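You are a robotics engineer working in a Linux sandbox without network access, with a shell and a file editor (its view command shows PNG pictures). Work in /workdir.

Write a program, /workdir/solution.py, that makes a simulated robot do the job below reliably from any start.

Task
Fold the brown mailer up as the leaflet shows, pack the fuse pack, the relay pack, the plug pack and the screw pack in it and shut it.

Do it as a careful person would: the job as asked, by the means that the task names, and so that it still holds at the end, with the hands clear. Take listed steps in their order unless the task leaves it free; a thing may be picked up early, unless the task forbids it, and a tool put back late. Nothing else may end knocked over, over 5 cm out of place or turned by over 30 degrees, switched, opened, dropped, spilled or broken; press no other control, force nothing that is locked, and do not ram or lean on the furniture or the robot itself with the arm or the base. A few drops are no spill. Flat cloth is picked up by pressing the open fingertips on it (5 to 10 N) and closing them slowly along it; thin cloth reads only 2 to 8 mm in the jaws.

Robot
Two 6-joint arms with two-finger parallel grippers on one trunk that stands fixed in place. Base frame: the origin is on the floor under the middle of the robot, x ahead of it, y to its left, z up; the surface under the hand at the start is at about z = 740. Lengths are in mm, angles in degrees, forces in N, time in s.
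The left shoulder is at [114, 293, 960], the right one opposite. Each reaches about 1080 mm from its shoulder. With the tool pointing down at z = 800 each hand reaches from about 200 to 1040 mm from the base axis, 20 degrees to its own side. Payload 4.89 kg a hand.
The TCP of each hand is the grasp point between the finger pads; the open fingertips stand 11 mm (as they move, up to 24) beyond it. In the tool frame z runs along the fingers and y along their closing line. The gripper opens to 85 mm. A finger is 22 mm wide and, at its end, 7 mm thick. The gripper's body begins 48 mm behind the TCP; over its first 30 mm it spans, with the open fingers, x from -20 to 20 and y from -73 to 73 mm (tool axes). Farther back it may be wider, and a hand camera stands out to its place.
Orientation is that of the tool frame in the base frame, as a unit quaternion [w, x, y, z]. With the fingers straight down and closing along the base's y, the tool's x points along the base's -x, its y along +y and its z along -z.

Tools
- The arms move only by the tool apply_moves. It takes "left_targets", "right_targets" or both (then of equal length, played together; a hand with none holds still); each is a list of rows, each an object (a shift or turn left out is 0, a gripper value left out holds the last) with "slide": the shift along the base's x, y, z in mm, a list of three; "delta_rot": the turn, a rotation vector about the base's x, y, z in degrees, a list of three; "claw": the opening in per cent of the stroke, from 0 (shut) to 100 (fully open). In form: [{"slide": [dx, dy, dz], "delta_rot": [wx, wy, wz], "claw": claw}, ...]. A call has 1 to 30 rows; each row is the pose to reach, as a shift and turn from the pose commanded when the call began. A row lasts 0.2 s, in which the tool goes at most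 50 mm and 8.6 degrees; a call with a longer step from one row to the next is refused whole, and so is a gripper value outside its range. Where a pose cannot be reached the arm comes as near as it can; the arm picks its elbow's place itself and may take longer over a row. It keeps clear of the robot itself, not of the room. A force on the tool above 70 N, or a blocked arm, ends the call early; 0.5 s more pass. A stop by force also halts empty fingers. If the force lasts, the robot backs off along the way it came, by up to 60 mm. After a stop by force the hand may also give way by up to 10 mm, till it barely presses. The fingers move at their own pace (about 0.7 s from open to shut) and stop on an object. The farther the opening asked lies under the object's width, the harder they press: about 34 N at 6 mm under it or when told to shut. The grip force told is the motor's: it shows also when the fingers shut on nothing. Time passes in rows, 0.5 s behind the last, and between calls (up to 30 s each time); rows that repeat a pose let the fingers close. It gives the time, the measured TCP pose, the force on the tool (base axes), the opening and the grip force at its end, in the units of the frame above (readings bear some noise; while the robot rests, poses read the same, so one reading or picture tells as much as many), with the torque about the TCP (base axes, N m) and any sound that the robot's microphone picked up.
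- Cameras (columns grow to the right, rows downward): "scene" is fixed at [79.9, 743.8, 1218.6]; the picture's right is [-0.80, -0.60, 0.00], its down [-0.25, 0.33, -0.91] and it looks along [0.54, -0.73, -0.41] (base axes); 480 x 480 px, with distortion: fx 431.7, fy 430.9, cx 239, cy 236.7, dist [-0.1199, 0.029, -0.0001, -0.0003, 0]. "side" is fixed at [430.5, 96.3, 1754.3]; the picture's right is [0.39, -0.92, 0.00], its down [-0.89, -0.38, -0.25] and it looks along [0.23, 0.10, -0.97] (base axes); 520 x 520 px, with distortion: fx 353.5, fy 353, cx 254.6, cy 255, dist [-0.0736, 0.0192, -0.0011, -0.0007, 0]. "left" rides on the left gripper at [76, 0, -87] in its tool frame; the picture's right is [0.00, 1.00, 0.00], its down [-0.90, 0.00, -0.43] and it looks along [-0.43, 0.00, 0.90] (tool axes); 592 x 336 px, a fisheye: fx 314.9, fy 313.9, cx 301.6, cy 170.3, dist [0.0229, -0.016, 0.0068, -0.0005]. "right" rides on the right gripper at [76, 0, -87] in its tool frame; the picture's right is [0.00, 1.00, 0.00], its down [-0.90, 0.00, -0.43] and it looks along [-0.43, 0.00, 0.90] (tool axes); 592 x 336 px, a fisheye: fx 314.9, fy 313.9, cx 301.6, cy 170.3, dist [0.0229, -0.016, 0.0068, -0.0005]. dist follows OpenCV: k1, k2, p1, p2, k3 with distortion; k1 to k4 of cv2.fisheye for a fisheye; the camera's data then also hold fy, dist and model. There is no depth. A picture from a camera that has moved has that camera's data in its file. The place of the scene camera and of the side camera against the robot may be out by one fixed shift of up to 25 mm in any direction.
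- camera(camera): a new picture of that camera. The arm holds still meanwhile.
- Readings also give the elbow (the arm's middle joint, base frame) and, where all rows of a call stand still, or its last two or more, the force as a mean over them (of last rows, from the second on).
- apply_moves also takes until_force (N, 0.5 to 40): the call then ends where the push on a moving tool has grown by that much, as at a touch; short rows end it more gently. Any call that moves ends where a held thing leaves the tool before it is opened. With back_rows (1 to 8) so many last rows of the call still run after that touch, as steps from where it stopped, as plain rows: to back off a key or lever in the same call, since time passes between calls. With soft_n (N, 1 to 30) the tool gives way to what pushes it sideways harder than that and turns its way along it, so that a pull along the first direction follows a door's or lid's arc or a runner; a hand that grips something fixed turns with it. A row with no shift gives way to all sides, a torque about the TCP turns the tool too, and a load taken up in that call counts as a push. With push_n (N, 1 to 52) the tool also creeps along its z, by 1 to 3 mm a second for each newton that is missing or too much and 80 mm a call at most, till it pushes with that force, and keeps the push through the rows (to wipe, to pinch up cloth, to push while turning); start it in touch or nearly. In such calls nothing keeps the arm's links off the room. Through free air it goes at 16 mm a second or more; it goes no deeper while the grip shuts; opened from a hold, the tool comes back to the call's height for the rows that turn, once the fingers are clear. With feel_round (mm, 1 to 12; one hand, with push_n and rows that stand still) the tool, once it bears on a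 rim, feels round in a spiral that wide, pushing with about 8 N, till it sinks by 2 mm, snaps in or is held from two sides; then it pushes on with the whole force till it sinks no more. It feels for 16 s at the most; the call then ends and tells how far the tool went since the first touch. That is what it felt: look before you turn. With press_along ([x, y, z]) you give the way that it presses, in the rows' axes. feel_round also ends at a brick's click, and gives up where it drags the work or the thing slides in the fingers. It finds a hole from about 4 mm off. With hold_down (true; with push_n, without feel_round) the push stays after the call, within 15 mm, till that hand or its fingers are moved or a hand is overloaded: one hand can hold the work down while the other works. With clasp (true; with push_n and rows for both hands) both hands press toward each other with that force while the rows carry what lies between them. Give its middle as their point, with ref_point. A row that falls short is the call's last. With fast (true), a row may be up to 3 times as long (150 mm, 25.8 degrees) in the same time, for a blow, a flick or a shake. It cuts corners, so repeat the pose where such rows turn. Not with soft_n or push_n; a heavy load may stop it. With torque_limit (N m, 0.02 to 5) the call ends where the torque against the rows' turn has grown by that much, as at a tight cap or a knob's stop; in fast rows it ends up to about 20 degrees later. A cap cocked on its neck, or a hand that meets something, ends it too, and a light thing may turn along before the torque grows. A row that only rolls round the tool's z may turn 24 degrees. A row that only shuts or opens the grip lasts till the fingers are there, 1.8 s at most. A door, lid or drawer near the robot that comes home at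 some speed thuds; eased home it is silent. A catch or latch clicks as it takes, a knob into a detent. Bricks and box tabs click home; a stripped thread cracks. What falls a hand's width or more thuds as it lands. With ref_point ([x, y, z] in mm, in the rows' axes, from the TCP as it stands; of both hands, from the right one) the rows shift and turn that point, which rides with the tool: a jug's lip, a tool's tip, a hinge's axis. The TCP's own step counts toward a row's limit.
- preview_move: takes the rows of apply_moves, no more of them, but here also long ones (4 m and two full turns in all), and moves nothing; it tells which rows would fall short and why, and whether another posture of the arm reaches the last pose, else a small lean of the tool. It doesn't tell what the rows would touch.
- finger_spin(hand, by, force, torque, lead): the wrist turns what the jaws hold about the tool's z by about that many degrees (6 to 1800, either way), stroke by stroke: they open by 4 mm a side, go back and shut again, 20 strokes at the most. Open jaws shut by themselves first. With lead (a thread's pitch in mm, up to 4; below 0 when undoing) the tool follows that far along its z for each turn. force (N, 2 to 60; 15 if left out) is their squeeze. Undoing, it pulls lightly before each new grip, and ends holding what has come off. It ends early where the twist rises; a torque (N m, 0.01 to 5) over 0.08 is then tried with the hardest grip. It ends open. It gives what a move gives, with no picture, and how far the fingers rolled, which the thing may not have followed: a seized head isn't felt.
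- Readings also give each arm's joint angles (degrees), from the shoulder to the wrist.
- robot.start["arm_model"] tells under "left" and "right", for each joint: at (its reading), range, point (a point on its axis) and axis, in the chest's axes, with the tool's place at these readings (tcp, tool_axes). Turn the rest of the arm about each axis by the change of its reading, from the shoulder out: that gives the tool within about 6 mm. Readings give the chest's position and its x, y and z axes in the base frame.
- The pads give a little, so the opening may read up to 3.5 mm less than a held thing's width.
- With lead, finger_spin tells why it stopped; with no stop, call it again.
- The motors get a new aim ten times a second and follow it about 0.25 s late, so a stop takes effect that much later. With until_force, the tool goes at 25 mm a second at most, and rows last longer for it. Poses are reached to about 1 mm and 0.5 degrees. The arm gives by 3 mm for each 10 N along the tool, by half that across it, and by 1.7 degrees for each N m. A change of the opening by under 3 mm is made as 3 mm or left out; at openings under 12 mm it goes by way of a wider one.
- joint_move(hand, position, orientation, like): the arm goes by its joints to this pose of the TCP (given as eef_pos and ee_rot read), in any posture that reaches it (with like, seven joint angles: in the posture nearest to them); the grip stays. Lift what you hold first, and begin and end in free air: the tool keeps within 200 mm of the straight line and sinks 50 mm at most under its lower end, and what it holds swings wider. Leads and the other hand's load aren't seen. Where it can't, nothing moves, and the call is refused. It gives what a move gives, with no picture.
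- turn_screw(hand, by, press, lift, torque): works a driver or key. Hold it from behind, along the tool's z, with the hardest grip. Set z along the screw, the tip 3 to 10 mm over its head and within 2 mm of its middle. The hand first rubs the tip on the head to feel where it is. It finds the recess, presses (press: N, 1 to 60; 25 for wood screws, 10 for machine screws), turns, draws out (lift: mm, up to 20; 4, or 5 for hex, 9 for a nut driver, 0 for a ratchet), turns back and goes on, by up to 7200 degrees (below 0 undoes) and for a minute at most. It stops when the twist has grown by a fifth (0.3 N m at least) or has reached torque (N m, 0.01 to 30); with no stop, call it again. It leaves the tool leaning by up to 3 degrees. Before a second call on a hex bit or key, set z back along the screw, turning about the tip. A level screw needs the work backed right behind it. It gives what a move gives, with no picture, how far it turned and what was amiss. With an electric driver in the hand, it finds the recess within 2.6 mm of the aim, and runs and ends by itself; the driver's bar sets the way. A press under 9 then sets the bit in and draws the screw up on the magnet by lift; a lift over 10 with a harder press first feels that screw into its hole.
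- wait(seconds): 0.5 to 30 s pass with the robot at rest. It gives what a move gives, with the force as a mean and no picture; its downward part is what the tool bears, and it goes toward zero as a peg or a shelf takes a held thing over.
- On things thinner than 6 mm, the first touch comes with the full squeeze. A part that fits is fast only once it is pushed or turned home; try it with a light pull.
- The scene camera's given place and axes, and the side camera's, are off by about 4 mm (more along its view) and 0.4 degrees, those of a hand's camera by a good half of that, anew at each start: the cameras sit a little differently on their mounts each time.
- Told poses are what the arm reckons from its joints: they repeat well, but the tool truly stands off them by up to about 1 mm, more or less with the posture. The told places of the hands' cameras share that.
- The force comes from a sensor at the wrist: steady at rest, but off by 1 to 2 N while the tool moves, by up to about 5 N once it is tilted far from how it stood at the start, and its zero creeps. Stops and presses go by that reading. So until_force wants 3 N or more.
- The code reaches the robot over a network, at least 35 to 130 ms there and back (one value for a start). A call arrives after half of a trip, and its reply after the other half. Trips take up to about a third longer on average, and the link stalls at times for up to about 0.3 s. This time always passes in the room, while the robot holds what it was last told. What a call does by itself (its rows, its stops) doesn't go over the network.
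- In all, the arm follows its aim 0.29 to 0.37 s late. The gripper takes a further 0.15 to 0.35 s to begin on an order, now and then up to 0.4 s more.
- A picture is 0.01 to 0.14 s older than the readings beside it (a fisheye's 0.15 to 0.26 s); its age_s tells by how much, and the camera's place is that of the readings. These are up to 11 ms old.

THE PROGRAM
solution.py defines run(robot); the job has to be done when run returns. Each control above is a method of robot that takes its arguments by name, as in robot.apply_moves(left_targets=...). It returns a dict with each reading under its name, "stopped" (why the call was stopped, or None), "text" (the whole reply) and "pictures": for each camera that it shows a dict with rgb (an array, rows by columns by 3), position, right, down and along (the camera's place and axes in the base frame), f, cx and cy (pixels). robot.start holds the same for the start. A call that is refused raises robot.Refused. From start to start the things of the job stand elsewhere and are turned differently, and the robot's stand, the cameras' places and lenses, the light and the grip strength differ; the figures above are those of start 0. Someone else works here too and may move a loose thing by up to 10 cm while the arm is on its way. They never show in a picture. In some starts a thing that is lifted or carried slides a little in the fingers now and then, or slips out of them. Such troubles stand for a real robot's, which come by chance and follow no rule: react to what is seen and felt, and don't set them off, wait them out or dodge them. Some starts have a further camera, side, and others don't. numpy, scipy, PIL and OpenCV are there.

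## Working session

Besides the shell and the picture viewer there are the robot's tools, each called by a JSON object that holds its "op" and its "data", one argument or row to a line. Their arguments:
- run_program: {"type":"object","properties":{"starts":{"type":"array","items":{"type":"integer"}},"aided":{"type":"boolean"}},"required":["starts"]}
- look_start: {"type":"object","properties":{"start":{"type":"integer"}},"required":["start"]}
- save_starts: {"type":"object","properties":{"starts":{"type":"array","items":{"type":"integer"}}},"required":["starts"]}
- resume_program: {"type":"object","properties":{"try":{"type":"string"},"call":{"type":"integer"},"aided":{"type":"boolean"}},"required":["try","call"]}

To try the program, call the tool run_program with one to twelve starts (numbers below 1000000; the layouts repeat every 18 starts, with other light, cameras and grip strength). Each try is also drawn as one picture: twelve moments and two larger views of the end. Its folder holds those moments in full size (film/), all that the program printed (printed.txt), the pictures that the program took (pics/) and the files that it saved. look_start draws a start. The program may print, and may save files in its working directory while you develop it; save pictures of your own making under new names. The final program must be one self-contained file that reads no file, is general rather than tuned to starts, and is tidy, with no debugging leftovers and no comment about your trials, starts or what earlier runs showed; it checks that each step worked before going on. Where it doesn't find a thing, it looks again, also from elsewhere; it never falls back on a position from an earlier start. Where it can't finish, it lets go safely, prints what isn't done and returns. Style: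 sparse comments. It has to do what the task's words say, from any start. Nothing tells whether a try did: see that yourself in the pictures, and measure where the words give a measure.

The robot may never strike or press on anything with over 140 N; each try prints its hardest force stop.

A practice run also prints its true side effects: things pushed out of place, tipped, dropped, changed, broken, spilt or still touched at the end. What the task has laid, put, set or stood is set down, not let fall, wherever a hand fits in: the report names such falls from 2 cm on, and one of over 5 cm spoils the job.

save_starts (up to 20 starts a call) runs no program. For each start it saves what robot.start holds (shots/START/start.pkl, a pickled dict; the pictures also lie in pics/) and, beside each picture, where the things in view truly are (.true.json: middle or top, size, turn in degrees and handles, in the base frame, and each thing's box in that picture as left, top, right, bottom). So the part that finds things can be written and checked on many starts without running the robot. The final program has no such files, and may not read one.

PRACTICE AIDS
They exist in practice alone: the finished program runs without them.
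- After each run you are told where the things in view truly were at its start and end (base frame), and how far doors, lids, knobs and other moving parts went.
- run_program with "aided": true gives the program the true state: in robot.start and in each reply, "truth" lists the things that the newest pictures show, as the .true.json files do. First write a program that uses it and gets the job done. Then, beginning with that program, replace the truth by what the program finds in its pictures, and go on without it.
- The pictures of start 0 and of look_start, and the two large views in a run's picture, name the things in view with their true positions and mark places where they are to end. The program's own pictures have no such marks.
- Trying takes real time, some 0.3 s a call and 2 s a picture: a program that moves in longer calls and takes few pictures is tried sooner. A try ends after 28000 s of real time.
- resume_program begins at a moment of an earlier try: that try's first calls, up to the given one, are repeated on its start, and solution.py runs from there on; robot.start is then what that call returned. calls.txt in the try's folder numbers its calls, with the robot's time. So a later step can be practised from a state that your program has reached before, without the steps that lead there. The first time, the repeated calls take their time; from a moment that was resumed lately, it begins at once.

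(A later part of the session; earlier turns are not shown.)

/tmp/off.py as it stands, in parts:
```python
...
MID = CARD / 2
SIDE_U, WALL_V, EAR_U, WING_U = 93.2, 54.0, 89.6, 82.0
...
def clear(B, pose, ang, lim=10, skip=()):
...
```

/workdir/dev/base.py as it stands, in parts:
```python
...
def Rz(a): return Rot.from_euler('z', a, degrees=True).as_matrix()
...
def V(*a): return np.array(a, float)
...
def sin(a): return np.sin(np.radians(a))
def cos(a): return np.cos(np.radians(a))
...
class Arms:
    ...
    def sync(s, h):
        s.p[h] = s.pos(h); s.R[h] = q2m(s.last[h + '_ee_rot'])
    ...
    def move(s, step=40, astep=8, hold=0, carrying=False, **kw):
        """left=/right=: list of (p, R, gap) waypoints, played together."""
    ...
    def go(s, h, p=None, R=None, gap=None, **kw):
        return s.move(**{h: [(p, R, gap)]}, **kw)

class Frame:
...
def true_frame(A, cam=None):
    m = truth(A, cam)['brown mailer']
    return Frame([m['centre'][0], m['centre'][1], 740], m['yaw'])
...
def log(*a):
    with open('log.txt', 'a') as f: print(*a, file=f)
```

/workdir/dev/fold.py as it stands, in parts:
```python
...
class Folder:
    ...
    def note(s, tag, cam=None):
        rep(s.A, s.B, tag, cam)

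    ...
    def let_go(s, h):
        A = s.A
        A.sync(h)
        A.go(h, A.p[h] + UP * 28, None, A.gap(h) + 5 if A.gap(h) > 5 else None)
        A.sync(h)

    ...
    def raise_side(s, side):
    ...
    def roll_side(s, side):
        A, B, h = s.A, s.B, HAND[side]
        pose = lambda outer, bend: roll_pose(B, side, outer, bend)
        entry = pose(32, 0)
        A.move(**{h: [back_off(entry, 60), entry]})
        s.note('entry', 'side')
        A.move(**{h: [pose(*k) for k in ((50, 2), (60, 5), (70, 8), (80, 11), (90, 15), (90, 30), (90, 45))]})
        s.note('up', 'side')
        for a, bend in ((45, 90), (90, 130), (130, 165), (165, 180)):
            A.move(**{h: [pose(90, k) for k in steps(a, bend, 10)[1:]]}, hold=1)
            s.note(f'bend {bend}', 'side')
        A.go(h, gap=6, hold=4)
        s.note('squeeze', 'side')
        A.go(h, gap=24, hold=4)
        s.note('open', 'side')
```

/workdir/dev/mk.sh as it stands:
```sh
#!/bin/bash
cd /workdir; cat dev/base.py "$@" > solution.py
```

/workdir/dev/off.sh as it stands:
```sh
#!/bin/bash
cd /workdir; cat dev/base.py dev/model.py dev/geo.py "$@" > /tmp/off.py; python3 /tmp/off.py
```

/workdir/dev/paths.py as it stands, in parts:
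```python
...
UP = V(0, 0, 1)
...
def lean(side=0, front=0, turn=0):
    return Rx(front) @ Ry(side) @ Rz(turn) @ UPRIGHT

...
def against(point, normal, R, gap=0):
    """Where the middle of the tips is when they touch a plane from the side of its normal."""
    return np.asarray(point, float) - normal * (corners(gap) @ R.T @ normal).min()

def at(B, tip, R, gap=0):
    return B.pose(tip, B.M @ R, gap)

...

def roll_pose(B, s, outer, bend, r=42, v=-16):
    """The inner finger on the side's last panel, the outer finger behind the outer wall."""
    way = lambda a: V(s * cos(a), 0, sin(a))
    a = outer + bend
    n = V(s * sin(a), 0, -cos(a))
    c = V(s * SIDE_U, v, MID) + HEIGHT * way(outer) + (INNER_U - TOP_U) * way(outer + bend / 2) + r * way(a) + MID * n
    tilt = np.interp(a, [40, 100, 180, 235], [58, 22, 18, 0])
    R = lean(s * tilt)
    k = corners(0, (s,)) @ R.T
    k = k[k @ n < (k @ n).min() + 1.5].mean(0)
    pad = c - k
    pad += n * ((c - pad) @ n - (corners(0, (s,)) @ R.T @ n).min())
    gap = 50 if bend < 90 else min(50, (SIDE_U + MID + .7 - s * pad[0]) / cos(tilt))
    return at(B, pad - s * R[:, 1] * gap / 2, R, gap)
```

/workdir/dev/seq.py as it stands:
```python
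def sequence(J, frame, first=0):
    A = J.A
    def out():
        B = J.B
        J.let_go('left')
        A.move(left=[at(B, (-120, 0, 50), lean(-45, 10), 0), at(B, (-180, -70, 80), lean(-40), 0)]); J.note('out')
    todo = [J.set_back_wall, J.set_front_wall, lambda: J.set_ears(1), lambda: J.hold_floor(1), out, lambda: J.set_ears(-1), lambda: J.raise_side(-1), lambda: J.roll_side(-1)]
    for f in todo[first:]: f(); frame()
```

```bash
cd /workdir; dev/L | cut -c1-220
```

```text
/workdir/runs/028_start3
[5 82s] held B=98 F=1 LBE=-42 | box [-1.  1.  1.] 0 t0 | l [-75.9  27.5   5.9] F[ 2.2 -5.5 23.9] g0 | r [ -44.6 -132.4    7.4] F[ 0.1 -0.2  0.4] g40
[7 84s] table -0.2 B=98 F=1 LBE=-42 | box [-1.  1.  1.] 0 t0 | l [-75.9  27.6   5.9] F[ 1.9 -5.3 23.9] g0 | r [ -45.3 -132.3   -0.2] F[ 0.1 -0.7  0.4] g40 stopped in row 3 (right hand): touch; 
[8 86s] edge 2.2 4.0 B=98 F=1 LBE=-42 | box [-1.  1.  1.] 0 t0 | l [-75.9  27.7   5.9] F[ 2.4 -4.8 23.8] g0 | r [ -44.8 -125.6   -0.3] F[-0.8 -4.7  0.2] g40
[9 88s] scooped B=98 F=6 LBE=-42 | box [-1.  1.  1.] 0 t0 | l [-75.9  28.    5.9] F[ 2.3 -3.5 23.4] g0 | r [ -43.3 -124.1    2.8] F[ 1.3 -5.7  1.4] g40
[11 93s] up B=98 F=92 LBE=-42 | box [0. 3. 1.] 1 t0 | l [-75.7  28.7   6. ] F[ 2.9 -1.6 23.8] g0 | r [-34.4 -62.3  50.2] F[-0.9 -4.1  1.9] g0
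STOP 12 stopped in row 5 (right hand): the held thing left the tool; the commanded pose is now the measured one
[15 108s] got 162 B=98 F=159 LBE=-42 LFE=-71 RFE=-71 | box [0. 3. 1.] 1 t0 | l [-75.8  28.8   6. ] F[ 4.   1.3 25.2] g0 | r [-34.1 -17.   17.5] F[-0.6 -1.2  9.9] g0
[17 111s] front done B=98 F=95 LBE=-42 LFE=-40 RFE=-40 | box [-1.  3.  1.] 1 t0 | l [-75.8  28.7   6. ] F[ 3.3 -0.8 24.7] g0 | r [  39.9 -124.1   89.5] F[-0.  -0.2  0. ] g0
[19 116s] ear 90 LBE=-42 LFE=-40 RBE=-33 RFE=88 | l [-74.5  27.1   6. ] F[ 4.7 -1.  23.3] g0 | r [ 95.6 -24.2  10.3] F[1.4 0.3 0.2] g0
[22 124s] got 142 F=91 LBE=-42 LFE=-40 RBE=-33 RFE=143 | l [-74.6  27.1   6. ] F[ 3.7 -1.3 23.4] g0 | r [ 73.6 -25.4  10.8] F[0.2 1.2 0.5] g0
[24 127s] ear done B=98 LBE=-42 LFE=-40 | l [-74.6  27.1   6. ] F[ 0.8  0.5 22.3] g0 | r [171.9 -29.4  73.9] F[-0.1 -0.1 -0.2] g0
[26 133s] ear 90 LBE=-42 LFE=-40 LOW=1 RBE=83 RFE=84 RLW=48 RWT=1 | box [-2. -2.  1.] -1 t0 | l [-76.5  27.1   5.5] F[-2.4 -2.3 24.9] g0 | r [96.2 25.4 11.7] F[4.1 0.3 1.4] g0
[29 141s] got 146 B=81 LBE=-42 LFE=-40 LOW=1 RBE=142 RFE=84 RLW=79 RWT=1 | box [-2. -2.  1.] -1 t0 | l [-76.4  27.1   5.5] F[-2.  -1.8 24.7] g0 | r [72.9 27.7 11.1] F[ 3.  -0.8  1.2] g0
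[31 144s] ear done B=83 LBE=-42 LFE=-40 LOW=1 RLW=44 RWT=1 | box [-2. -2.  1.] -1 t0 | l [-76.3  27.1   5.4] F[-1.9 -1.5 24.7] g0 | r [172.1  29.2  74.1] F[-0.2  0.2 -0.2] g0
[34 149s] held B=83 F=89 LBE=-42 LFE=-40 RBE=83 RFE=84 | l [-74.6  27.9   5.4] F[-0.8  0.  23.7] g0 | r [44.9 -2.2  2.6] F[ 2.8 -5.2 23.3] g0
[36 153s] out B=83 F=89 LFE=-40 RBE=83 RFE=84 RLW=44 RWT=1 | box [0. 1. 1.] 0 t0 | l [-180.4  -69.7   80.2] F[ 1.4 -0.1 -0.4] g0 | r [44.9 -2.1  2.6] F[ 3.  -6.4 24.4] g0
[38 158s] ear 90 B=83 F=90 LBE=-42 LFE=89 RBE=83 RFE=84 | l [-95.8 -24.3  11. ] F[ 0.8 -1.3 -0.7] g0 | r [44.8 -2.9  2.6] F[ 2.8 -5.8 23.8] g0
[41 166s] got 144 B=83 F=90 LBE=-42 LFE=143 RBE=83 RFE=84 | l [-73.3 -26.1  11.4] F[ 0.7 -0.1 -1.1] g0 | r [44.7 -2.7  2.6] F[ 2.4 -5.3 24.5] g0
[43 169s] ear done B=83 F=88 LFE=83 RBE=83 RFE=84 RWT=1 | l [-172.6  -29.7   74.7] F[ 2.7 -0.8 -1.3] g0 | r [44.8 -2.3  2.4] F[ 3.3 -4.9 24.1] g0
[45 174s] ear 90 B=90 F=88 LBE=88 LFE=83 RBE=83 RFE=84 | l [-96.3  25.5  11.4] F[ 0.9  0.2 -0.1] g0 | r [44.8 -2.2  2.4] F[ 2.1 -4.4 24.4] g0
[48 182s] got 147 B=90 F=88 LBE=145 LFE=83 RBE=83 RFE=84 | l [-72.9  27.9  11.1] F[ 0.5 -1.4 -0.8] g0 | r [44.7 -2.   2.4] F[ 2.  -4.2 23.8] g0
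[50 185s] ear done B=88 F=88 RBE=83 RFE=84 RLW=44 | l [-172.4   30.    74.3] F[ 1.8 -0.8 -0.9] g0 | r [44.7 -2.   2.4] F[ 2.7 -4.  23.8] g0
[53 192s] table -0.2 B=88 F=88 RBE=83 RFE=84 RLW=44 | l [-236.8    1.6   -0.2] F[ 0.2  0.7 -0.4] g46 | r [44.6 -1.9  2.4] F[ 1.9 -4.  23.9] g0 stopped in row 3 (left hand): touch; 
[54 193s] edge 2.2 9.5 B=88 F=88 RBE=83 RFE=84 RLW=44 | l [-232.9    1.7    0.4] F[-9.3  1.3 -0.7] g46 | r [44.7 -1.8  2.4] F[ 2.3 -3.7 24.1] g0
[55 196s] scooped B=88 F=88 LIW=3 LOW=3 LWT=4 RBE=83 RFE=84 RLW=44 | l [-231.5    0.6    6.3] F[-4.3 -0.3  0. ] g46 | r [44.8 -1.8  2.4] F[ 2.2 -3.3 23.9] g0
[57 202s] side B=88 F=87 LIW=8 LOW=71 LWT=9 RBE=83 RFE=84 RLW=44 | box [0. 1. 1.] 0 t0 | l [-130.9    0.6  115.9] F[-0.9  0.7 -0.4] g46 | r [44.5 -2.   2.4] F[ 2.1 -3.2 24. ] g0
[59 204s] eased B=88 F=87 LIW=1 LWT=1 RBE=83 RFE=84 RLW=44 | box [0. 1. 1.] 0 t0 | l [-233.     1.5   66.4] F[ 0.9 -0.1 -1. ] g46 | r [44.5 -2.   2.4] F[ 1.9 -3.3 24.1] g0
[61 208s] entry B=88 F=87 LIW=1 LOW=36 LWT=1 RBE=83 RFE=84 RLW=44 | l [-200.7  -15.6   24.5] F[-0.2 -1.2  2.6] g50 | r [44.5 -2.9  2.4] F[ 1.2 -2.7 22.8] g0
[63 211s] up B=88 F=87 LFE=90 LIW=13 LOW=90 LWT=25 RBE=83 RFE=84 | l [-92.2 -16.2  86.8] F[-0.8 -0.8  0.2] g50 | r [44.5 -2.9  2.4] F[ 1.9 -3.5 24. ] g0
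[65 213s] bend 90 B=88 F=87 LBE=90 LFE=90 LIW=10 LOW=90 LWT=73 RBE=83 RFE=84 | l [-70.9 -15.7  59.9] F[-0.7 -0.4  1.4] g50 | r [44.5 -2.9  2.4] F[ 1.7 -3.3 23.8] g0
[67 215s] bend 130 B=88 F=87 LBE=90 LFE=90 LIW=23 LOW=90 LWT=99 RBE=83 RFE=84 | l [-74.5 -15.8  36.8] F[0.8 0.4 2.8] g41 | r [44.5 -2.9  2.4] F[ 1.7 -3.1 23.8] g0
[69 217s] bend 165 B=88 F=87 LBE=90 LFE=90 LIW=60 LOW=90 LWT=99 RBE=83 RFE=84 | l [-84.2 -15.2  25.1] F[2.  0.3 7.9] g22 | r [44.5 -2.9  2.4] F[ 1.3 -2.6 23.4] g0
[71 219s] bend 180 B=88 F=87 LBE=89 LFE=89 LIW=66 LOW=89 LWT=96 RBE=83 RFE=84 | l [-85.6 -15.1  25. ] F[12.  -0.8 12.2] g21 | r [44.4 -2.8  2.4] F[ 1.  -2.5 23.3] g0
[73 221s] squeeze B=88 F=87 LBE=89 LFE=89 LIW=68 LOW=89 LWT=94 RBE=83 RFE=84 | box [-1.  0.  1.] 0 t0 | l [-85.9 -15.1  25. ] F[11.5  0.2 13.3] g20 | r [44.3 -2.8  2.4] F[ 0.7 -2.6 23.3] g0
[75 224s] open B=88 F=87 LBE=89 LFE=89 LIW=84 LOW=88 LWT=76 RBE=83 RFE=84 | box [-1.  0.  1.] 0 t0 | l [-86.1 -14.8  26. ] F[ 2.3 -0.8 -0.1] g24 | r [44.2 -2.8  2.4] F[ 1.  -2.8 23.4] g0
```

```bash
cd /workdir; tail -2 runs/028*/calls.txt; cat > dev/e3.py <<'E'
def run(robot):
    J = Folder(robot); A = J.A; J.B = B = true_frame(A, 'side')
    J.note('start')
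    h = 'left'
    robot.camera(camera='left'); robot.camera(camera='right')
    for gap, z, u in ((19, 27, -87), (14, 28, -89), (9, 28, -89.5), (5, 28, -90)):
        A.move(left=[at(B, (u, -15, z), lean(), gap)], hold=3)
        J.note(f'gap {gap}', 'side'); log(A.last['left_gripper_force'])
    A.go(h, gap=24, hold=4); J.note('open', 'side')
    robot.camera(camera='left'); robot.camera(camera='right')
E
dev/mk.sh dev/model.py dev/paths.py dev/fold.py dev/seq.py dev/e3.py
```

```text
110 224.4 s apply_moves
111 224.5 s camera
```

{"op": "resume_program", "data": {
  "try": "028_start3",
  "call": 111,
  "aided": true
}}

```text
start 3: the program ran to its end; ended at 236 s after 15 calls; force stops 0; side effects: sk box is still touched; picture: runs/029_start3/film.png
truly, at the start (base frame, mm): brown mailer middle [625.0, -15.0, 741.0], turned -94.0 degrees; fuse pack middle [843.0, 255.0, 748.0], turned -179.0 degrees; brown mailer inside top [629.0, -15.0, 743.0], turned -94.0 degrees; relay pack middle [616.0, 426.0, 748.0], turned -138.0 degrees; plug pack middle [555.0, -277.0, 748.0], turned 125.0 degrees; screw pack middle [650.0, -330.0, 748.0], turned -116.0 degrees; brown mailer right inner wall middle [613.0, -203.0, 741.0], turned to 0.0 degrees (shut 90.0, open 0.0); brown mailer right wall top middle [615.0, -170.0, 741.0], turned to 0.0 degrees (shut 90.0, open 0.0); brown mailer right back ear middle [700.0, -133.0, 741.0], turned to 0.0 degrees (shut 90.0, open 0.0); brown mailer right outer wall middle [617.0, -138.0, 741.0], turned to -0.0 degrees (shut 90.0, open 0.0); brown mailer left inner wall middle [637.0, 173.0, 741.0], turned to 0.0 degrees (shut 90.0, open 0.0); brown mailer right lid wing middle [784.0, -129.0,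 741.0], turned to 0.0 degrees (shut 90.0, open 0.0); brown mailer left wall top middle [635.0, 141.0, 741.0], turned to 0.0 degrees (shut 90.0, open 0.0); brown mailer right front ear middle [536.0, -123.0, 741.0], turned to -0.0 degrees (shut 90.0, open 0.0); brown mailer left outer wall middle [633.0, 108.0, 741.0], turned to -0.0 degrees (shut 90.0, open 0.0); brown mailer left front ear middle [550.0, 104.0, 741.0], turned to -0.0 degrees (shut 90.0, open 0.0)
truly, at the end (base frame, mm): brown mailer middle [629.0, 15.0, 741.0], turned -90.0 degrees; fuse pack middle [843.0, 255.0, 748.0], turned -179.0 degrees; brown mailer inside top [633.0, 15.0, 743.0], turned -90.0 degrees; relay pack middle [616.0, 426.0, 748.0], turned -138.0 degrees; plug pack middle [555.0, -277.0, 748.0], turned 125.0 degrees; screw pack middle [650.0, -330.0, 748.0], turned -116.0 degrees; brown mailer left wall top middle [628.0, 105.0, 801.0], turned to 79.0 degrees (shut 90.0, open 0.0); brown mailer left inner wall middle [628.0, 102.0, 773.0], turned to 100.2 degrees (shut 90.0, open 0.0); brown mailer left outer wall middle [628.0, 109.0, 771.0], turned to 89.6 degrees (shut 90.0, open 0.0); brown mailer left front ear middle [596.0, 105.0, 771.0], turned to 89.5 degrees (shut 90.0, open 0.0); brown mailer right front ear middle [597.0, -78.0, 771.0], turned to 83.7 degrees (shut 90.0, open 0.0); brown mailer right back ear middle [661.0, -77.0, 771.0], turned to 83.0 degrees (shut 90.0, open 0.0); brown mailer front wall middle [573.0, 15.0, 771.0], turned to 86.7 degrees (shut 90.0, open 0.0); brown mailer back wall middle [684.0, 15.0, 771.0], turned to 87.8 degrees (shut 90.0, open 0.0); brown mailer right outer wall middle [629.0, -108.0, 742.0], turned to 0.1 degrees (shut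 90.0, open 0.0); brown mailer left lid wing middle [687.0, 119.0, 853.0], turned to 0.3 degrees (shut 90.0, open 0.0)
truly, parts that move: brown mailer right inner wall turns from 90 (shut) to 0 (open) degrees: 0 at the start, 0 to 0.4 on the way, 0.4 at the end; brown mailer right wall top turns from 90 (shut) to 0 (open) degrees: 0 at the start, 0 to 1 on the way, 0.9 at the end; brown mailer right back ear turns from 90 (shut) to 0 (open) degrees: 0 at the start, -32.8 to 142.4 on the way, 83 at the end; brown mailer right outer wall turns from 90 (shut) to 0 (open) degrees: -0 at the start, -0 to 0.1 on the way, 0.1 at the end; brown mailer left inner wall turns from 90 (shut) to 0 (open) degrees: 0 at the start, 0 to 102.8 on the way, 100.2 at the end; brown mailer right lid wing turns from 90 (shut) to 0 (open) degrees: 0 at the start, 0 to 79 on the way, 44.4 at the end; brown mailer left wall top turns from 90 (shut) to 0 (open) degrees: 0 at the start, -0.8 to 99.3 on the way, 79 at the end; brown mailer right front ear turns from 90 (shut) to 0 (open) degrees: -0 at the start, -71.4 to 143.4 on the way, 83.7 at the end
```

```bash
cd /workdir; dev/L | cut -c1-220; ls runs/029*/pics | tail
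```

```text
/workdir/runs/029_start3
[1 224s] start B=88 F=87 LBE=89 LFE=89 LIW=84 LOW=88 LWT=76 RBE=83 RFE=84 | l [-85.2 -14.7  26.2] F[ 2.2 -0.7 -0.5] g24 | r [45.1 -2.7  2.6] F[ 0.5 -2.8 23.3] g0
[3 226s] gap 19 B=88 F=87 LBE=89 LFE=89 LIW=87 LOW=89 LWT=81 RBE=83 RFE=84 | l [-87.9 -14.9  23.3] F[9.6 3.2 6.3] g20 | r [45.1 -2.7  2.6] F[ 0.7 -2.4 23.7] g0
4.1
[5 228s] gap 14 B=88 F=87 LBE=89 LFE=89 LIW=96 LOW=89 LWT=75 RBE=83 RFE=84 | box [-1.  0.  1.] 0 t0 | l [-89.1 -15.   24. ] F[11.2  0.1  6.3] g16 | r [44.5 -2.8  2.4] F[-1.3 -2.5 23. ] g0
6.4
[7 230s] gap 9 B=88 F=87 LBE=90 LFE=90 LIW=103 LOW=90 LWT=78 RBE=83 RFE=84 | box [-1.  0.  1.] 0 t0 | l [-91.7 -14.9  23.3] F[6.3 1.6 3.7] g10 | r [44.4 -2.8  2.4] F[-1.3 -2.5 23.3] g0
7.5
[9 232s] gap 5 B=88 F=87 LBE=90 LFE=90 LIW=102 LOW=90 LWT=78 RBE=83 RFE=84 | box [-1.  0.  1.] 0 t0 | l [-91.6 -15.   23.2] F[9.  1.8 5.4] g10 | r [44.3 -2.8  2.4] F[-1.3 -2.4 23.1] g0
22.0
[11 236s] open B=88 F=87 LBE=90 LFE=90 LIW=100 LOW=90 LWT=79 RBE=83 RFE=84 | box [-1.  0.  1.] 0 t0 | l [-91.2 -15.5  24.1] F[ 1.2  0.4 -0.2] g24 | r [44.3 -2.8  2.4] F[-1.6 -2.5 23.1] g0
152_side.json
152_side.png
154_side.json
154_side.png
156_side.json
156_side.png
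157_left.json
157_left.png
158_right.json
158_right.png
```

```bash
cd /workdir; python3 - <<'E'
import cv2, numpy as np
a=cv2.imread('runs/029_start3/pics/157_left.png'); b=cv2.imread('runs/029_start3/pics/158_right.png')
cv2.imwrite('dev/a.png', cv2.resize(np.vstack([a,b]),None,fx=1.5,fy=1.5,interpolation=cv2.INTER_CUBIC))
E
cat runs/029*/printed.txt | head; grep -il "click" runs/029*/* 2>/dev/null
```

```text
(no output)
```

View /workdir/dev/a.png

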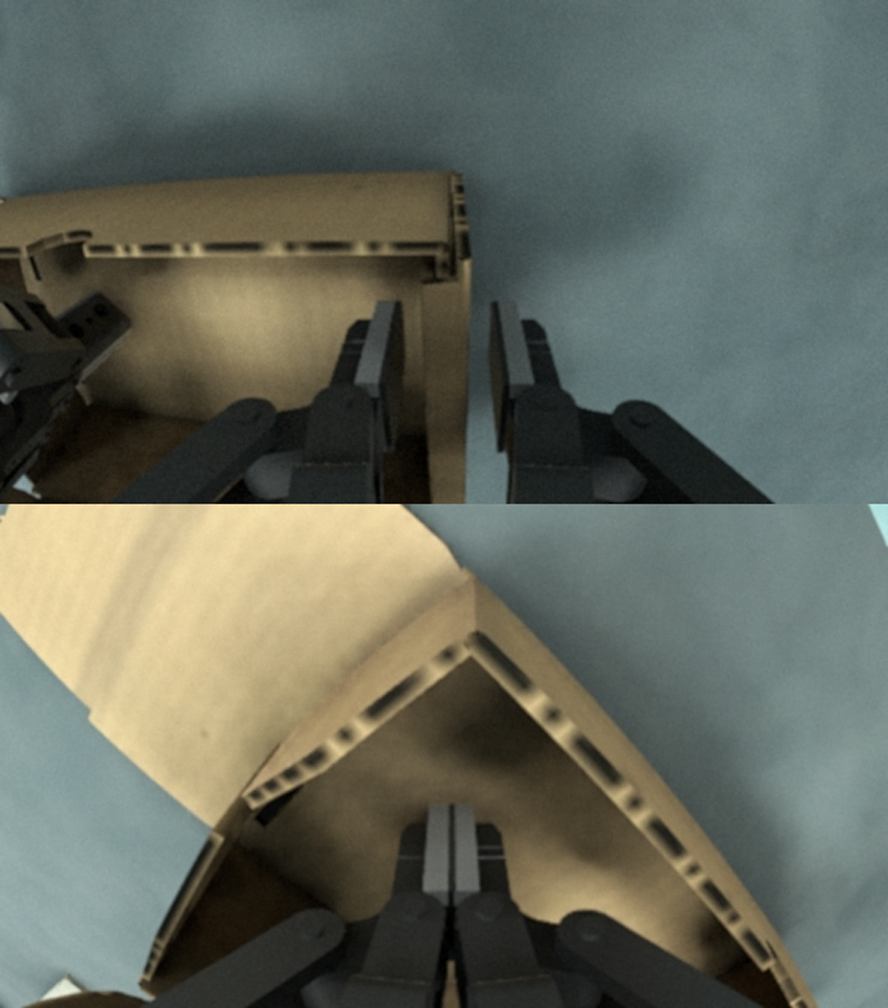

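```bash
cd /workdir; tail -1 runs/029*/calls.txt; python3 - <<'E'
s=open('dev/paths.py').read()
s=s.replace("def roll_pose(B, s, outer, bend, r=42, v=-16):","def roll_pose(B, s, outer, bend, v=-16):")
s=s.replace("    a = outer + bend\n","    a = outer + bend\n    r = np.interp(bend, [140, 160, 180], [42, 36, 31])\n")
open('dev/paths.py','w').write(s)
s=open('dev/fold.py').read()
s=s.replace("(130, 165), (165, 180))","(130, 155), (155, 165), (165, 172), (172, 180))")
open('dev/fold.py','w').write(s)
E
cat > dev/e3.py <<'E'
def run(robot):
    J = Folder(robot); A = J.A; J.B = B = true_frame(A, 'side')
    h = 'left'
    A.go(h, A.p[h] + UP * 55); A.sync(h)
    A.move(left=[at(B, (-89, -14, 72), lean(0, 3), 0), at(B, (-89, -14, 64), lean(0, 3), 0)], hold=3); J.note('over', 'side')
    for f in (10, 25):
        A.go(h, push_n=f, hold=5, press_along=[0, 0, -1]); J.note(f'press {f}', 'side')
    log(A.last['text'], [k for k in A.last if not k.startswith(('left', 'right'))])
    A.go(h, A.p[h] + UP * 20); A.sync(h); J.note('off', 'side')
    A.move(left=[at(B, (-90, -15, 75), lean(), 26)], hold=2)
    A.move(left=[at(B, (-90, -15, 30), lean(), 26)])
    A.go(h, gap=3); J.note('pinch', 'side')
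    J.let_go('right')
    A.move(right=[at(B, (45, -22, 80), lean(0, 9, 45), 0), at(B, (165, -60, 90), lean(20, 8, 45), 0)])
    J.note('out', 'side'); J.B = true_frame(A)
    J.raise_side(1); J.B = true_frame(A)
    J.roll_side(1)
E
dev/mk.sh dev/model.py dev/paths.py dev/fold.py dev/seq.py dev/e3.py
```

```text
126 236.4 s camera
```

{"op": "resume_program", "data": {
  "try": "029_start3",
  "call": 126,
  "aided": true
}}

```text
start 3: the program ran to its end; ended at 305 s after 47 calls; force stops 0; side effects: sk box left side is still touched; sk box left inner is still touched; sk box right inner is still touched; picture: runs/030_start3/film.png
truly, at the start (base frame, mm): brown mailer middle [625.0, -15.0, 741.0], turned -94.0 degrees; fuse pack middle [843.0, 255.0, 748.0], turned -179.0 degrees; brown mailer inside top [629.0, -15.0, 743.0], turned -94.0 degrees; relay pack middle [616.0, 426.0, 748.0], turned -138.0 degrees; plug pack middle [555.0, -277.0, 748.0], turned 125.0 degrees; screw pack middle [650.0, -330.0, 748.0], turned -116.0 degrees; brown mailer right inner wall middle [613.0, -203.0, 741.0], turned to 0.0 degrees (shut 90.0, open 0.0); brown mailer right wall top middle [615.0, -170.0, 741.0], turned to 0.0 degrees (shut 90.0, open 0.0); brown mailer right back ear middle [700.0, -133.0, 741.0], turned to 0.0 degrees (shut 90.0, open 0.0); brown mailer right outer wall middle [617.0, -138.0, 741.0], turned to -0.0 degrees (shut 90.0, open 0.0); brown mailer left inner wall middle [637.0, 173.0, 741.0], turned to 0.0 degrees (shut 90.0, open 0.0); brown mailer right lid wing middle [784.0, -129.0, 741.0], turned to 0.0 degrees (shut 90.0, open 0.0); brown mailer left wall top middle [635.0, 141.0, 741.0], turned to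 0.0 degrees (shut 90.0, open 0.0); brown mailer right front ear middle [536.0, -123.0, 741.0], turned to -0.0 degrees (shut 90.0, open 0.0); brown mailer left outer wall middle [633.0, 108.0, 741.0], turned to -0.0 degrees (shut 90.0, open 0.0); brown mailer left front ear middle [550.0, 104.0, 741.0], turned to -0.0 degrees (shut 90.0, open 0.0)
truly, at the end (base frame, mm): brown mailer middle [629.0, 16.0, 742.0], turned -90.0 degrees; fuse pack middle [843.0, 255.0, 748.0], turned -179.0 degrees; brown mailer inside top [633.0, 16.0, 743.0], turned -90.0 degrees; relay pack middle [616.0, 426.0, 748.0], turned -138.0 degrees; plug pack middle [555.0, -277.0, 748.0], turned 125.0 degrees; screw pack middle [650.0, -330.0, 748.0], turned -116.0 degrees; brown mailer left wall top middle [628.0, 106.0, 801.0], turned to 93.0 degrees (shut 90.0, open 0.0); brown mailer right wall top middle [629.0, -77.0, 801.0], turned to 80.9 degrees (shut 90.0, open 0.0); brown mailer left outer wall middle [628.0, 109.0, 772.0], turned to 89.8 degrees (shut 90.0, open 0.0); brown mailer left inner wall middle [628.0, 103.0, 772.0], turned to 87.5 degrees (shut 90.0, open 0.0); brown mailer left front ear middle [597.0, 106.0, 771.0], turned to 89.5 degrees (shut 90.0, open 0.0); brown mailer right inner wall middle [629.0, -45.0, 807.0], turned to 2.3 degrees (shut 90.0, open 0.0); brown mailer right outer wall middle [629.0, -79.0, 771.0], turned to 87.3 degrees (shut 90.0, open 0.0); brown mailer right front ear middle [598.0, -74.0, 770.0], turned to 89.2 degrees (shut 90.0, open 0.0); brown mailer left back ear middle [660.0, 106.0, 771.0], turned to 89.5 degrees (shut 90.0, open 0.0); brown mailer right back ear middle [661.0, -74.0, 771.0], turned to 89.2 degrees (shut 90.0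, open 0.0)
truly, parts that move: brown mailer right inner wall turns from 90 (shut) to 0 (open) degrees: 0 at the start, 0 to 12.5 on the way, 2.3 at the end; brown mailer right wall top turns from 90 (shut) to 0 (open) degrees: 0 at the start, 0 to 98.3 on the way, 80.9 at the end; brown mailer right back ear turns from 90 (shut) to 0 (open) degrees: 0 at the start, 0 to 90 on the way, 89.2 at the end; brown mailer right outer wall turns from 90 (shut) to 0 (open) degrees: -0 at the start, -0 to 90.4 on the way, 87.3 at the end; brown mailer left inner wall turns from 90 (shut) to 0 (open) degrees: 0 at the start, 0 to 102.8 on the way, 87.5 at the end; brown mailer right lid wing turns from 90 (shut) to 0 (open) degrees: 0 at the start, 0 to 164.5 on the way, 84.8 at the end; brown mailer left wall top turns from 90 (shut) to 0 (open) degrees: 0 at the start, 0 to 94.1 on the way, 93 at the end; brown mailer right front ear turns from 90 (shut) to 0 (open) degrees: -0 at the start, -0 to 90 on the way, 89.2 at the end
```

```bash
cd /workdir; dev/L | cut -c1-220
```

```text
/workdir/runs/030_start3
[4 240s] over B=88 F=87 LFE=90 LIW=100 LOW=90 LWT=79 RBE=83 RFE=84 | l [-89.1 -14.   65. ] F[0.  0.  0.4] g0 | r [45.4 -2.8  2.5] F[-1.4 -2.2 23.4] g0
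[6 242s] press 10 B=88 F=88 LFE=90 LIW=97 LOW=90 LWT=83 RBE=83 RFE=84 | l [-88.6 -14.2  62.4] F[ 0.6 -3.7 10.3] g0 | r [45.5 -2.8  2.5] F[-1.4 -1.8 22.7] g0 heard: click, click
[8 244s] press 25 B=88 F=88 LFE=90 LIW=86 LOW=90 LWT=94 RBE=83 RFE=84 | l [-87.9 -14.1  61. ] F[ 1.2 -6.  25.1] g0 | r [45.4 -2.8  2.5] F[-0.7 -2.4 24.5] g0
t: 243.6
left_eef_pos: [613.7, 103.0, 825.2]
left_ee_rot: [0.024, 0.0, 1.0, -0.002]
left_contact_force: [-6.0, -1.2, 25.1]
left_mean force: [-5.25, -1.26, 21.77]
left_torque: [0.14, 0.38, 0.03]
left_finger_gap: 0.0
left_gripper_force: 32.3
left_joint angles: [17.9, 31.4, 0.0, 100.4, 134.5, 90.7, 17.8]
left_elbow: [269.0, 344.9, 1322.9]
right_eef_pos: [623.6, -30.4, 766.6]
right_ee_rot: [0.05, -0.381, 0.923, -0.021]
right_contact_force: [-2.4, 0.7, 24.5]
right_mean force: [-1.9, 1.33, 23.39]
right_still pressing with: 24
right_torque: [-0.1, 0.17, -0.01]
right_finger_gap: 0.0
right_gripper_force: 32.2
right_joint angles: [24.3, 41.2, 0.0, 94.9, 141.7, 92.6, -20.7]
right_elbow: [313.0, -298.0, 1280.0]
left joints allow a turn about the tool's z of: [190.0, -150.0]
chest position: [-0.8, -0.1, 960.0]
chest axes: [[1.0, 0.0, 0.0012], [0.0, 1.0, 0.0], [-0.0012, 0.0, 1.0]] ['stopped', 'text', 't', 'chest position', 'chest axes', 'truth', 'pictures']
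[10 245s] off B=88 F=88 LFE=90 LIW=86 LOW=90 LWT=93 RBE=83 RFE=84 | l [-89.4 -14.4  70.3] F[ 0.7  0.1 -0.3] g0 | r [45.4 -2.7  2.5] F[-1.5 -1.6 23.2] g0
[14 250s] pinch B=88 F=88 LFE=90 LIW=87 LOW=90 LWT=93 RBE=83 RFE=84 | l [-90.4 -14.8  29.4] F[0.2 0.2 3.9] g10 | r [45.5 -2.8  2.5] F[-2.2 -0.5 22.1] g0
[17 253s] out B=88 F=88 LFE=90 LIW=87 LOW=90 LWT=93 RFE=84 | l [-90.  -14.7  29.4] F[0.2 0.3 3.3] g10 | r [165.1 -60.1  91. ] F[-0.5  0.  -0.4] g0
[20 259s] table -0.3 B=88 F=88 LFE=90 LIW=87 LOW=90 LWT=93 | box [-0. -1.  2.] 0 t0 | l [-90.2 -14.9  29.4] F[0.8 0.8 0.6] g10 | r [237.6   1.7  -0.3] F[-0.1 -0.1  0.4] g46 stopped in row 3 (right hand): touch; 
[21 260s] edge 2.2 5.6 B=88 F=88 LFE=90 LIW=87 LOW=90 LWT=93 | box [-2. -1.  1.] 0 t0 | l [-91.9 -15.   29.7] F[-3.9 -0.2  0.8] g10 | r [229.8   1.5  -0.3] F[5.5 0.1 0.4] g46
[22 263s] scooped B=88 F=88 LFE=90 LIW=87 LOW=90 LWT=93 RIW=3 ROW=4 RWT=3 | box [-2.  0.  2.] 0 t0 | l [-91.6 -14.7  29.7] F[-2.9  0.6  0.2] g10 | r [228.9   0.6   6.3] F[ 4.  -0.5 -0.4] g46
[24 270s] side F=88 LFE=90 LIW=87 LOW=90 LWT=93 RIW=9 RLW=53 ROW=70 RWT=10 | box [-0. -1.  2.] 0 t0 | l [-90.3 -14.9  29.4] F[-0.1  0.4  0.2] g10 | r [128.5   0.4 115.2] F[ 1.1 -0.5  0.3] g46
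[26 271s] eased B=88 F=88 LFE=90 LIW=87 LOW=90 LWT=93 lid=-1 RIW=1 RWT=1 | box [-0. -1.  2.] 0 t0 | l [-89.9 -14.9  29.5] F[0.7 0.2 0.1] g10 | r [230.9   0.6  66.4] F[-0.3 -0.2 -0.1] g46
[28 276s] entry B=88 F=88 LFE=90 LIW=87 LOW=90 LWT=93 RIW=1 ROW=36 RWT=1 | l [-90.1 -14.1  29.5] F[ 0.5  0.2 -0.2] g10 | r [200.  -15.8  24.3] F[2.1 1.9 4.3] g50
[30 278s] up LFE=90 LIW=88 LOW=90 LWT=93 RBE=90 RFE=90 RIW=8 RLW=134 ROW=90 RWT=11 | box [-2.  0.  2.] 0 t0 | l [-92.2 -13.8  29.5] F[-4.5  0.6  0.6] g10 | r [ 92.3 -15.6  88.3] F[4.  0.4 2.8] g52
[32 281s] bend 90 LFE=90 LIW=88 LOW=90 LWT=93 RBE=90 RFE=90 RIW=12 RLW=164 ROW=90 RWT=39 | box [-2.  1.  1.] 0 t0 | l [-92.  -13.7  29.5] F[-4.3  0.8  0. ] g10 | r [ 71.3 -14.8  62.7] F[ 6.5 -0.9  6.2] g53
[34 283s] bend 130 LFE=90 LIW=88 LOW=90 LWT=93 RBE=90 RFE=90 RIW=7 RLW=100 ROW=90 RWT=91 | box [-2.  1.  1.] 0 t0 | l [-92.3 -13.7  29.5] F[-4.9  0.7 -0.3] g10 | r [ 74.5 -14.7  42.4] F[ 4.7 -1.5 11.3] g44
[36 285s] bend 155 LFE=90 LIW=88 LOW=90 LWT=93 RBE=90 RFE=90 RIW=2 RLW=105 ROW=90 RWT=97 | box [-2.  1.  2.] 0 t0 | l [-92.2 -13.8  29.6] F[-4.9  1.6  0. ] g10 | r [ 82.4 -14.4  39.9] F[ 6.8 -6.2 21.2] g31
[38 286s] bend 165 LFE=90 LIW=88 LOW=90 LWT=93 RBE=90 RFE=90 RIW=2 RLW=104 ROW=90 RWT=98 | box [-2.  1.  2.] 0 t0 | l [-92.2 -14.1  30.3] F[-4.5  0.3  1. ] g10 | r [ 83.2 -14.1  39.9] F[-1.4 -5.6 20. ] g31
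[40 288s] bend 172 LFE=90 LIW=88 LOW=90 LWT=93 RBE=90 RFE=90 RIW=2 RLW=103 ROW=90 RWT=98 | box [-1.  1.  2.] 0 t0 | l [-91.7 -14.1  30.6] F[-2.3  0.3  1.5] g10 | r [ 84.  -13.8  39.8] F[-4.5 -3.8 19.4] g31
STOP 41 stopped in row 2 (right hand): the held thing left the tool; the commanded pose is now the measured one
[43 290s] bend 180 LFE=90 LIW=88 LOW=90 LWT=93 RBE=89 RFE=89 RIW=2 RLW=88 ROW=87 RWT=97 | box [-1.  1.  2.] 1 t1 | l [-91.5 -14.1  31.1] F[0.8 1.6 1.2] g10 | r [ 87.9 -13.3  40. ] F[-3.9 -5.  23.3] g31
[45 297s] squeeze LFE=90 LIW=88 LOW=90 LWT=93 RBE=89 RFE=89 RIW=2 RLW=87 ROW=87 RWT=98 | box [-1.  1.  2.] 1 t0 | l [-91.3 -14.2  30.7] F[1.3 1.5 1. ] g10 | r [ 88.  -13.2  40. ] F[-2.3 -3.3 23.6] g31
[47 304s] open LFE=90 LIW=88 LOW=90 LWT=93 RBE=89 RFE=89 RIW=2 RLW=85 ROW=87 RWT=81 | box [-1.  1.  2.] 0 t0 | l [-91.1 -14.1  30. ] F[1.1 0.4 0. ] g10 | r [ 87.  -12.5  42.8] F[-0.2 -0.3 -0.2] g31
```

```bash
cd /workdir; ls runs/030*/pics | grep png | tail -22 | tr '\n' ' '; ls runs/030*/film; cat dev/mont.py
```

```text
160_right.png 161_side.png 164_side.png 166_side.png 168_side.png 170_side.png 175_side.png 178_side.png 186_side.png 188_side.png 190_side.png 192_side.png 194_side.png 196_side.png 199_side.png 201_side.png 203_side.png 206_side.png 208_side.png 211_side.png 00_224s.png
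01_236s.png
02_236s.png
03_250s.png
04_250s.png
05_270s.png
06_270s.png
07_285s.png
08_285s.png
09_304s.png
10_304s.png
11_305s.png
import sys
from PIL import Image, ImageDraw
# mont.py out cols scale files...
out,cols,sc=sys.argv[1],int(sys.argv[2]),float(sys.argv[3]); fs=sys.argv[4:]
ims=[Image.open(f).convert('RGB') for f in fs]
ims=[i.resize((int(i.width*sc),int(i.height*sc)),Image.LANCZOS) for i in ims]
w=max(i.width for i in ims); h=max(i.height for i in ims)
W=Image.new('RGB',(w*cols,h*((len(ims)+cols-1)//cols)))
for k,(i,f) in enumerate(zip(ims,fs)):
    ImageDraw.Draw(i).text((3,3),f.split('/')[-1][:-4],fill=(255,0,0),font_size=16); W.paste(i,((k%cols)*w,(k//cols)*h))
W.save(out)
```

View /workdir/runs/030_start3/film.png

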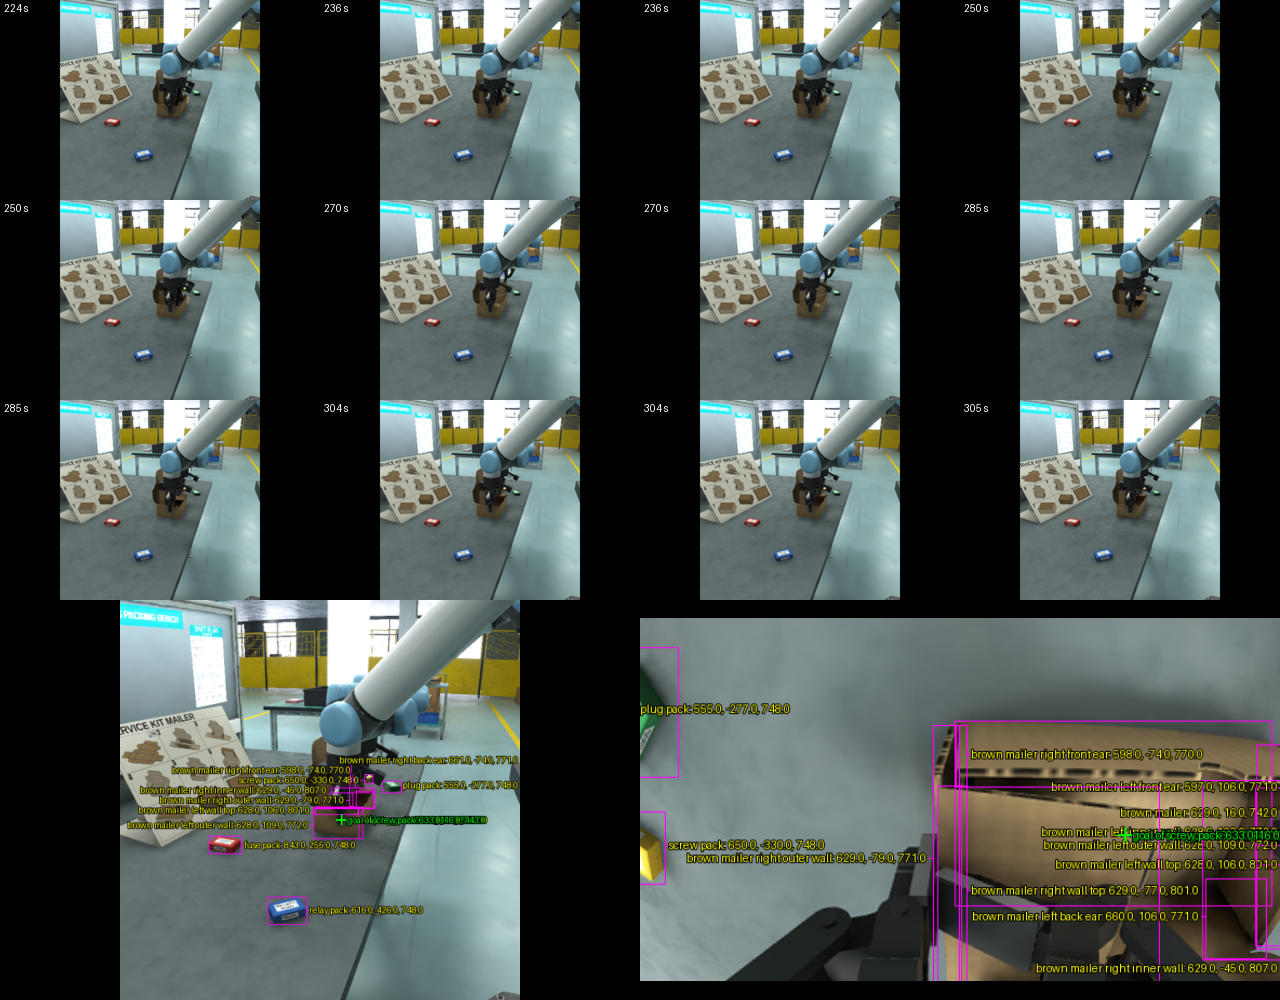

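```bash
cd /workdir; cat > dev/e4.py <<'E'
def run(robot):
    for c in ('right', 'left', 'scene'): robot.camera(camera=c)
E
dev/mk.sh dev/e4.py; tail -1 runs/030*/calls.txt; python3 - <<'E'
import cv2, numpy as np
ims=[cv2.resize(cv2.imread(f'/workdir/runs/030_start3/pics/{n}_side.png')[215:335,270:400],None,fx=3.4,fy=3.4,interpolation=cv2.INTER_CUBIC) for n in (186,188,190,192,194,196)]
cv2.imwrite('/workdir/dev/a.png', np.vstack([np.hstack(ims[:3]),np.hstack(ims[3:])]))
E
```

```text
173 304.6 s camera
```

View /workdir/dev/a.png

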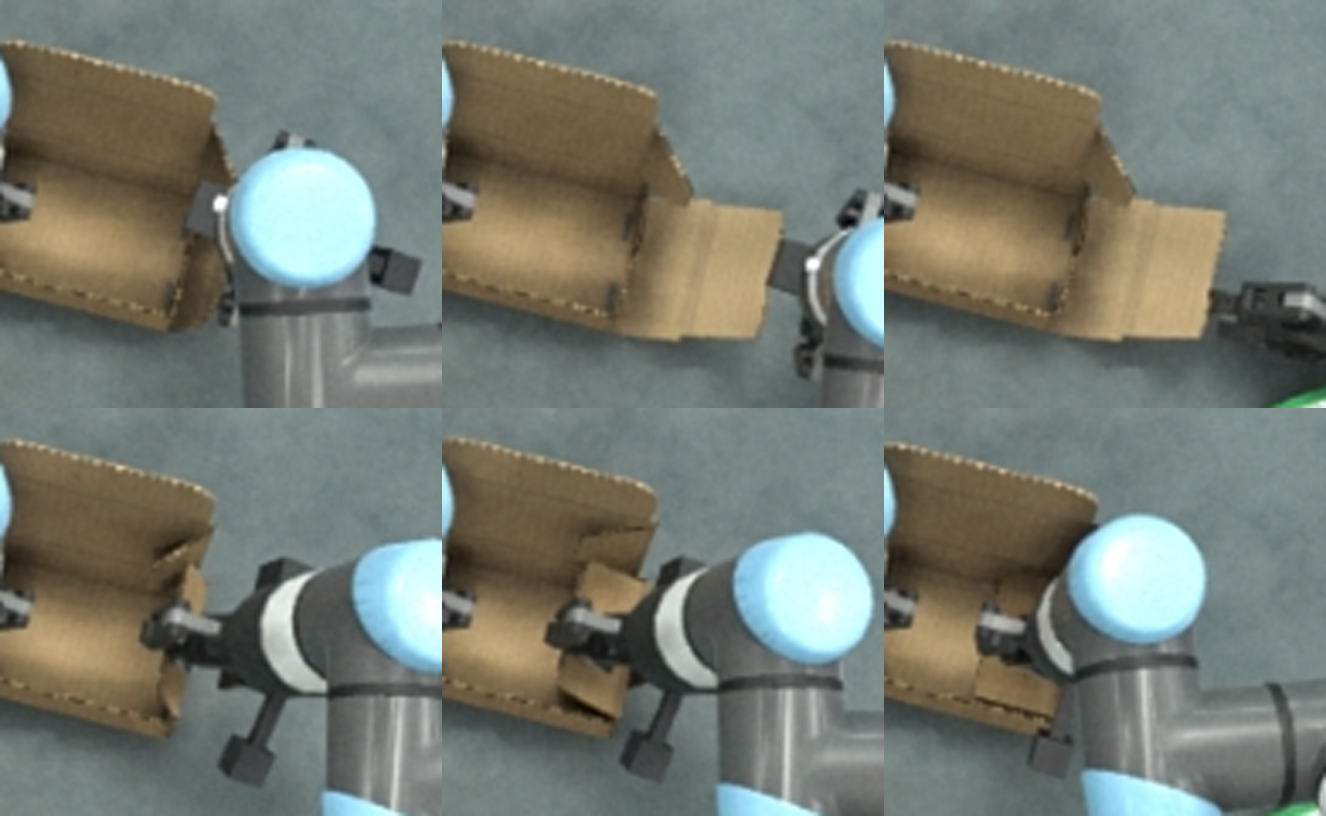

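```bash
cd /workdir; cat > dev/o5.py <<'E'
import itertools
B = Frame([630, 0, 740], -90)
def ear2(s, w, a, r, side, z, f, a0, yaw):
    R = Rz(s * w * np.interp(a, [-55, 15], [yaw, 0])) @ lean(side * s, np.interp(a, [a0, a0 + 60], [0, f]) if w > 0 else 0)
    n = V(s * sin(a), w * cos(a), 0)
    c = V(s * (EAR_U + r * cos(a)), w * (WALL_V - r * sin(a)), z) + MID * n
    return at(B, against(c, n, R), R)
res = []
for r, (side, z), f, a0 in itertools.product((29, 35), ((45, 11), (52, 17), (58, 24)), (5, 12, 20), (0, 40)):
    m = {}
    for a in (-62, -40, -20, 0, 20, 40, 60, 80, 100, 125, 146):
        pose = ear2(1, 1, a, r, side, z, f, a0, 35)
        for back in (88, 100):
            for k, d in clear(B, pose, dict(back=back, front=92, fearR=84, bearR=a), 14).items():
                if re.match('(pad|back).:(bearR|floor|outerR)', k): continue
                if 'bearR' in k and back == 100: continue
                k = k.replace('+', '').replace('-', '')
                if d < m.get(k, (99,))[0]: m[k] = (d, a)
    res.append((min(v[0] for k, v in m.items()), (r, side, z, f, a0), ' '.join(f'{k}={v[0]:.0f}@{v[1]}' for k, v in sorted(m.items(), key=lambda x: x[1]))[:150]))
for r in sorted(res, reverse=True)[:14]: print(round(r[0]), *r[1:])
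E
time dev/off.sh dev/paths.py dev/o5.py
```

```text
7 (29, 58, 24, 20, 40) link:fearR=7@146 link:wingR=7@146 pad:back=7@146 back:back=8@146 link:bearR=8@-62 link:innerR=10@100 body:wingR=10@146 back:fearR=11@125 link:topR=11@
7 (29, 58, 24, 20, 0) link:fearR=7@146 link:wingR=7@146 pad:back=7@146 back:back=8@146 link:bearR=8@-62 link:innerR=10@60 body:wingR=10@146 back:fearR=11@125 link:topR=11@1
5 (35, 58, 24, 12, 40) link:wingR=5@146 link:fearR=6@146 body:wingR=6@146 link:back=7@146 back:fearR=8@100 pad:fearR=8@125 link:innerR=11@100 pad:back=12@146 link:bearR=12@-
5 (35, 58, 24, 12, 0) link:wingR=5@146 link:fearR=6@146 body:wingR=6@146 link:back=7@146 back:fearR=8@100 pad:fearR=8@125 link:innerR=11@80 pad:back=12@146 link:bearR=12@-6
4 (29, 52, 17, 12, 40) link:bearR=4@-62 body:wingR=5@146 link:wingR=6@146 link:fearR=7@146 link:back=8@146 pad:back=10@146 back:back=11@146 link:lid=11@146 back:fearR=12@125
4 (29, 52, 17, 12, 0) link:bearR=4@-62 body:wingR=5@146 link:wingR=6@146 link:fearR=7@146 link:back=8@146 pad:back=10@146 back:back=11@146 link:lid=11@146 back:fearR=12@125
4 (29, 58, 24, 12, 40) body:wingR=4@146 link:wingR=5@146 link:bearR=8@-62 pad:back=9@146 back:back=10@146 link:fearR=10@146 link:back=10@146 link:innerR=11@100 link:topR=13@
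4 (29, 58, 24, 12, 0) body:wingR=4@146 link:wingR=5@146 link:bearR=8@-62 pad:back=9@146 back:back=10@146 link:fearR=10@146 link:back=10@146 link:innerR=11@60 link:topR=13@1
3 (35, 52, 17, 12, 40) link:fearR=3@146 link:back=7@146 link:wingR=7@146 back:fearR=7@125 pad:fearR=7@125 link:bearR=8@-62 body:wingR=8@146 plug:wingR=10@146 link:lid=12@146
3 (35, 52, 17, 12, 0) link:fearR=3@146 link:back=7@146 link:wingR=7@146 back:fearR=7@125 pad:fearR=7@125 link:bearR=8@-62 body:wingR=8@146 plug:wingR=10@146 link:lid=12@146
2 (29, 52, 17, 20, 40) link:fearR=2@146 link:bearR=4@-62 link:wingR=6@60 pad:back=9@146 back:fearR=9@125 back:back=10@146 link:back=10@146 pad:fearR=11@125 body:wingR=12@146
2 (29, 52, 17, 20, 0) link:fearR=2@146 link:bearR=4@-62 pad:back=9@146 back:fearR=9@125 link:wingR=9@146 back:back=10@146 link:back=10@146 pad:fearR=11@125 body:wingR=12@14
2 (35, 58, 24, 20, 40) link:fearR=2@146 back:fearR=6@125 pad:fearR=6@125 link:wingR=9@146 link:innerR=10@100 link:back=10@146 pad:back=11@146 link:topR=11@146 back:back=11@1
2 (35, 58, 24, 20, 0) link:fearR=2@146 back:fearR=6@125 pad:fearR=6@125 link:wingR=9@146 link:innerR=10@80 link:back=10@146 pad:back=11@146 link:topR=11@146 back:back=11@14
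real	0m6.409s
user	0m6.498s
sys	0m0.065s
```

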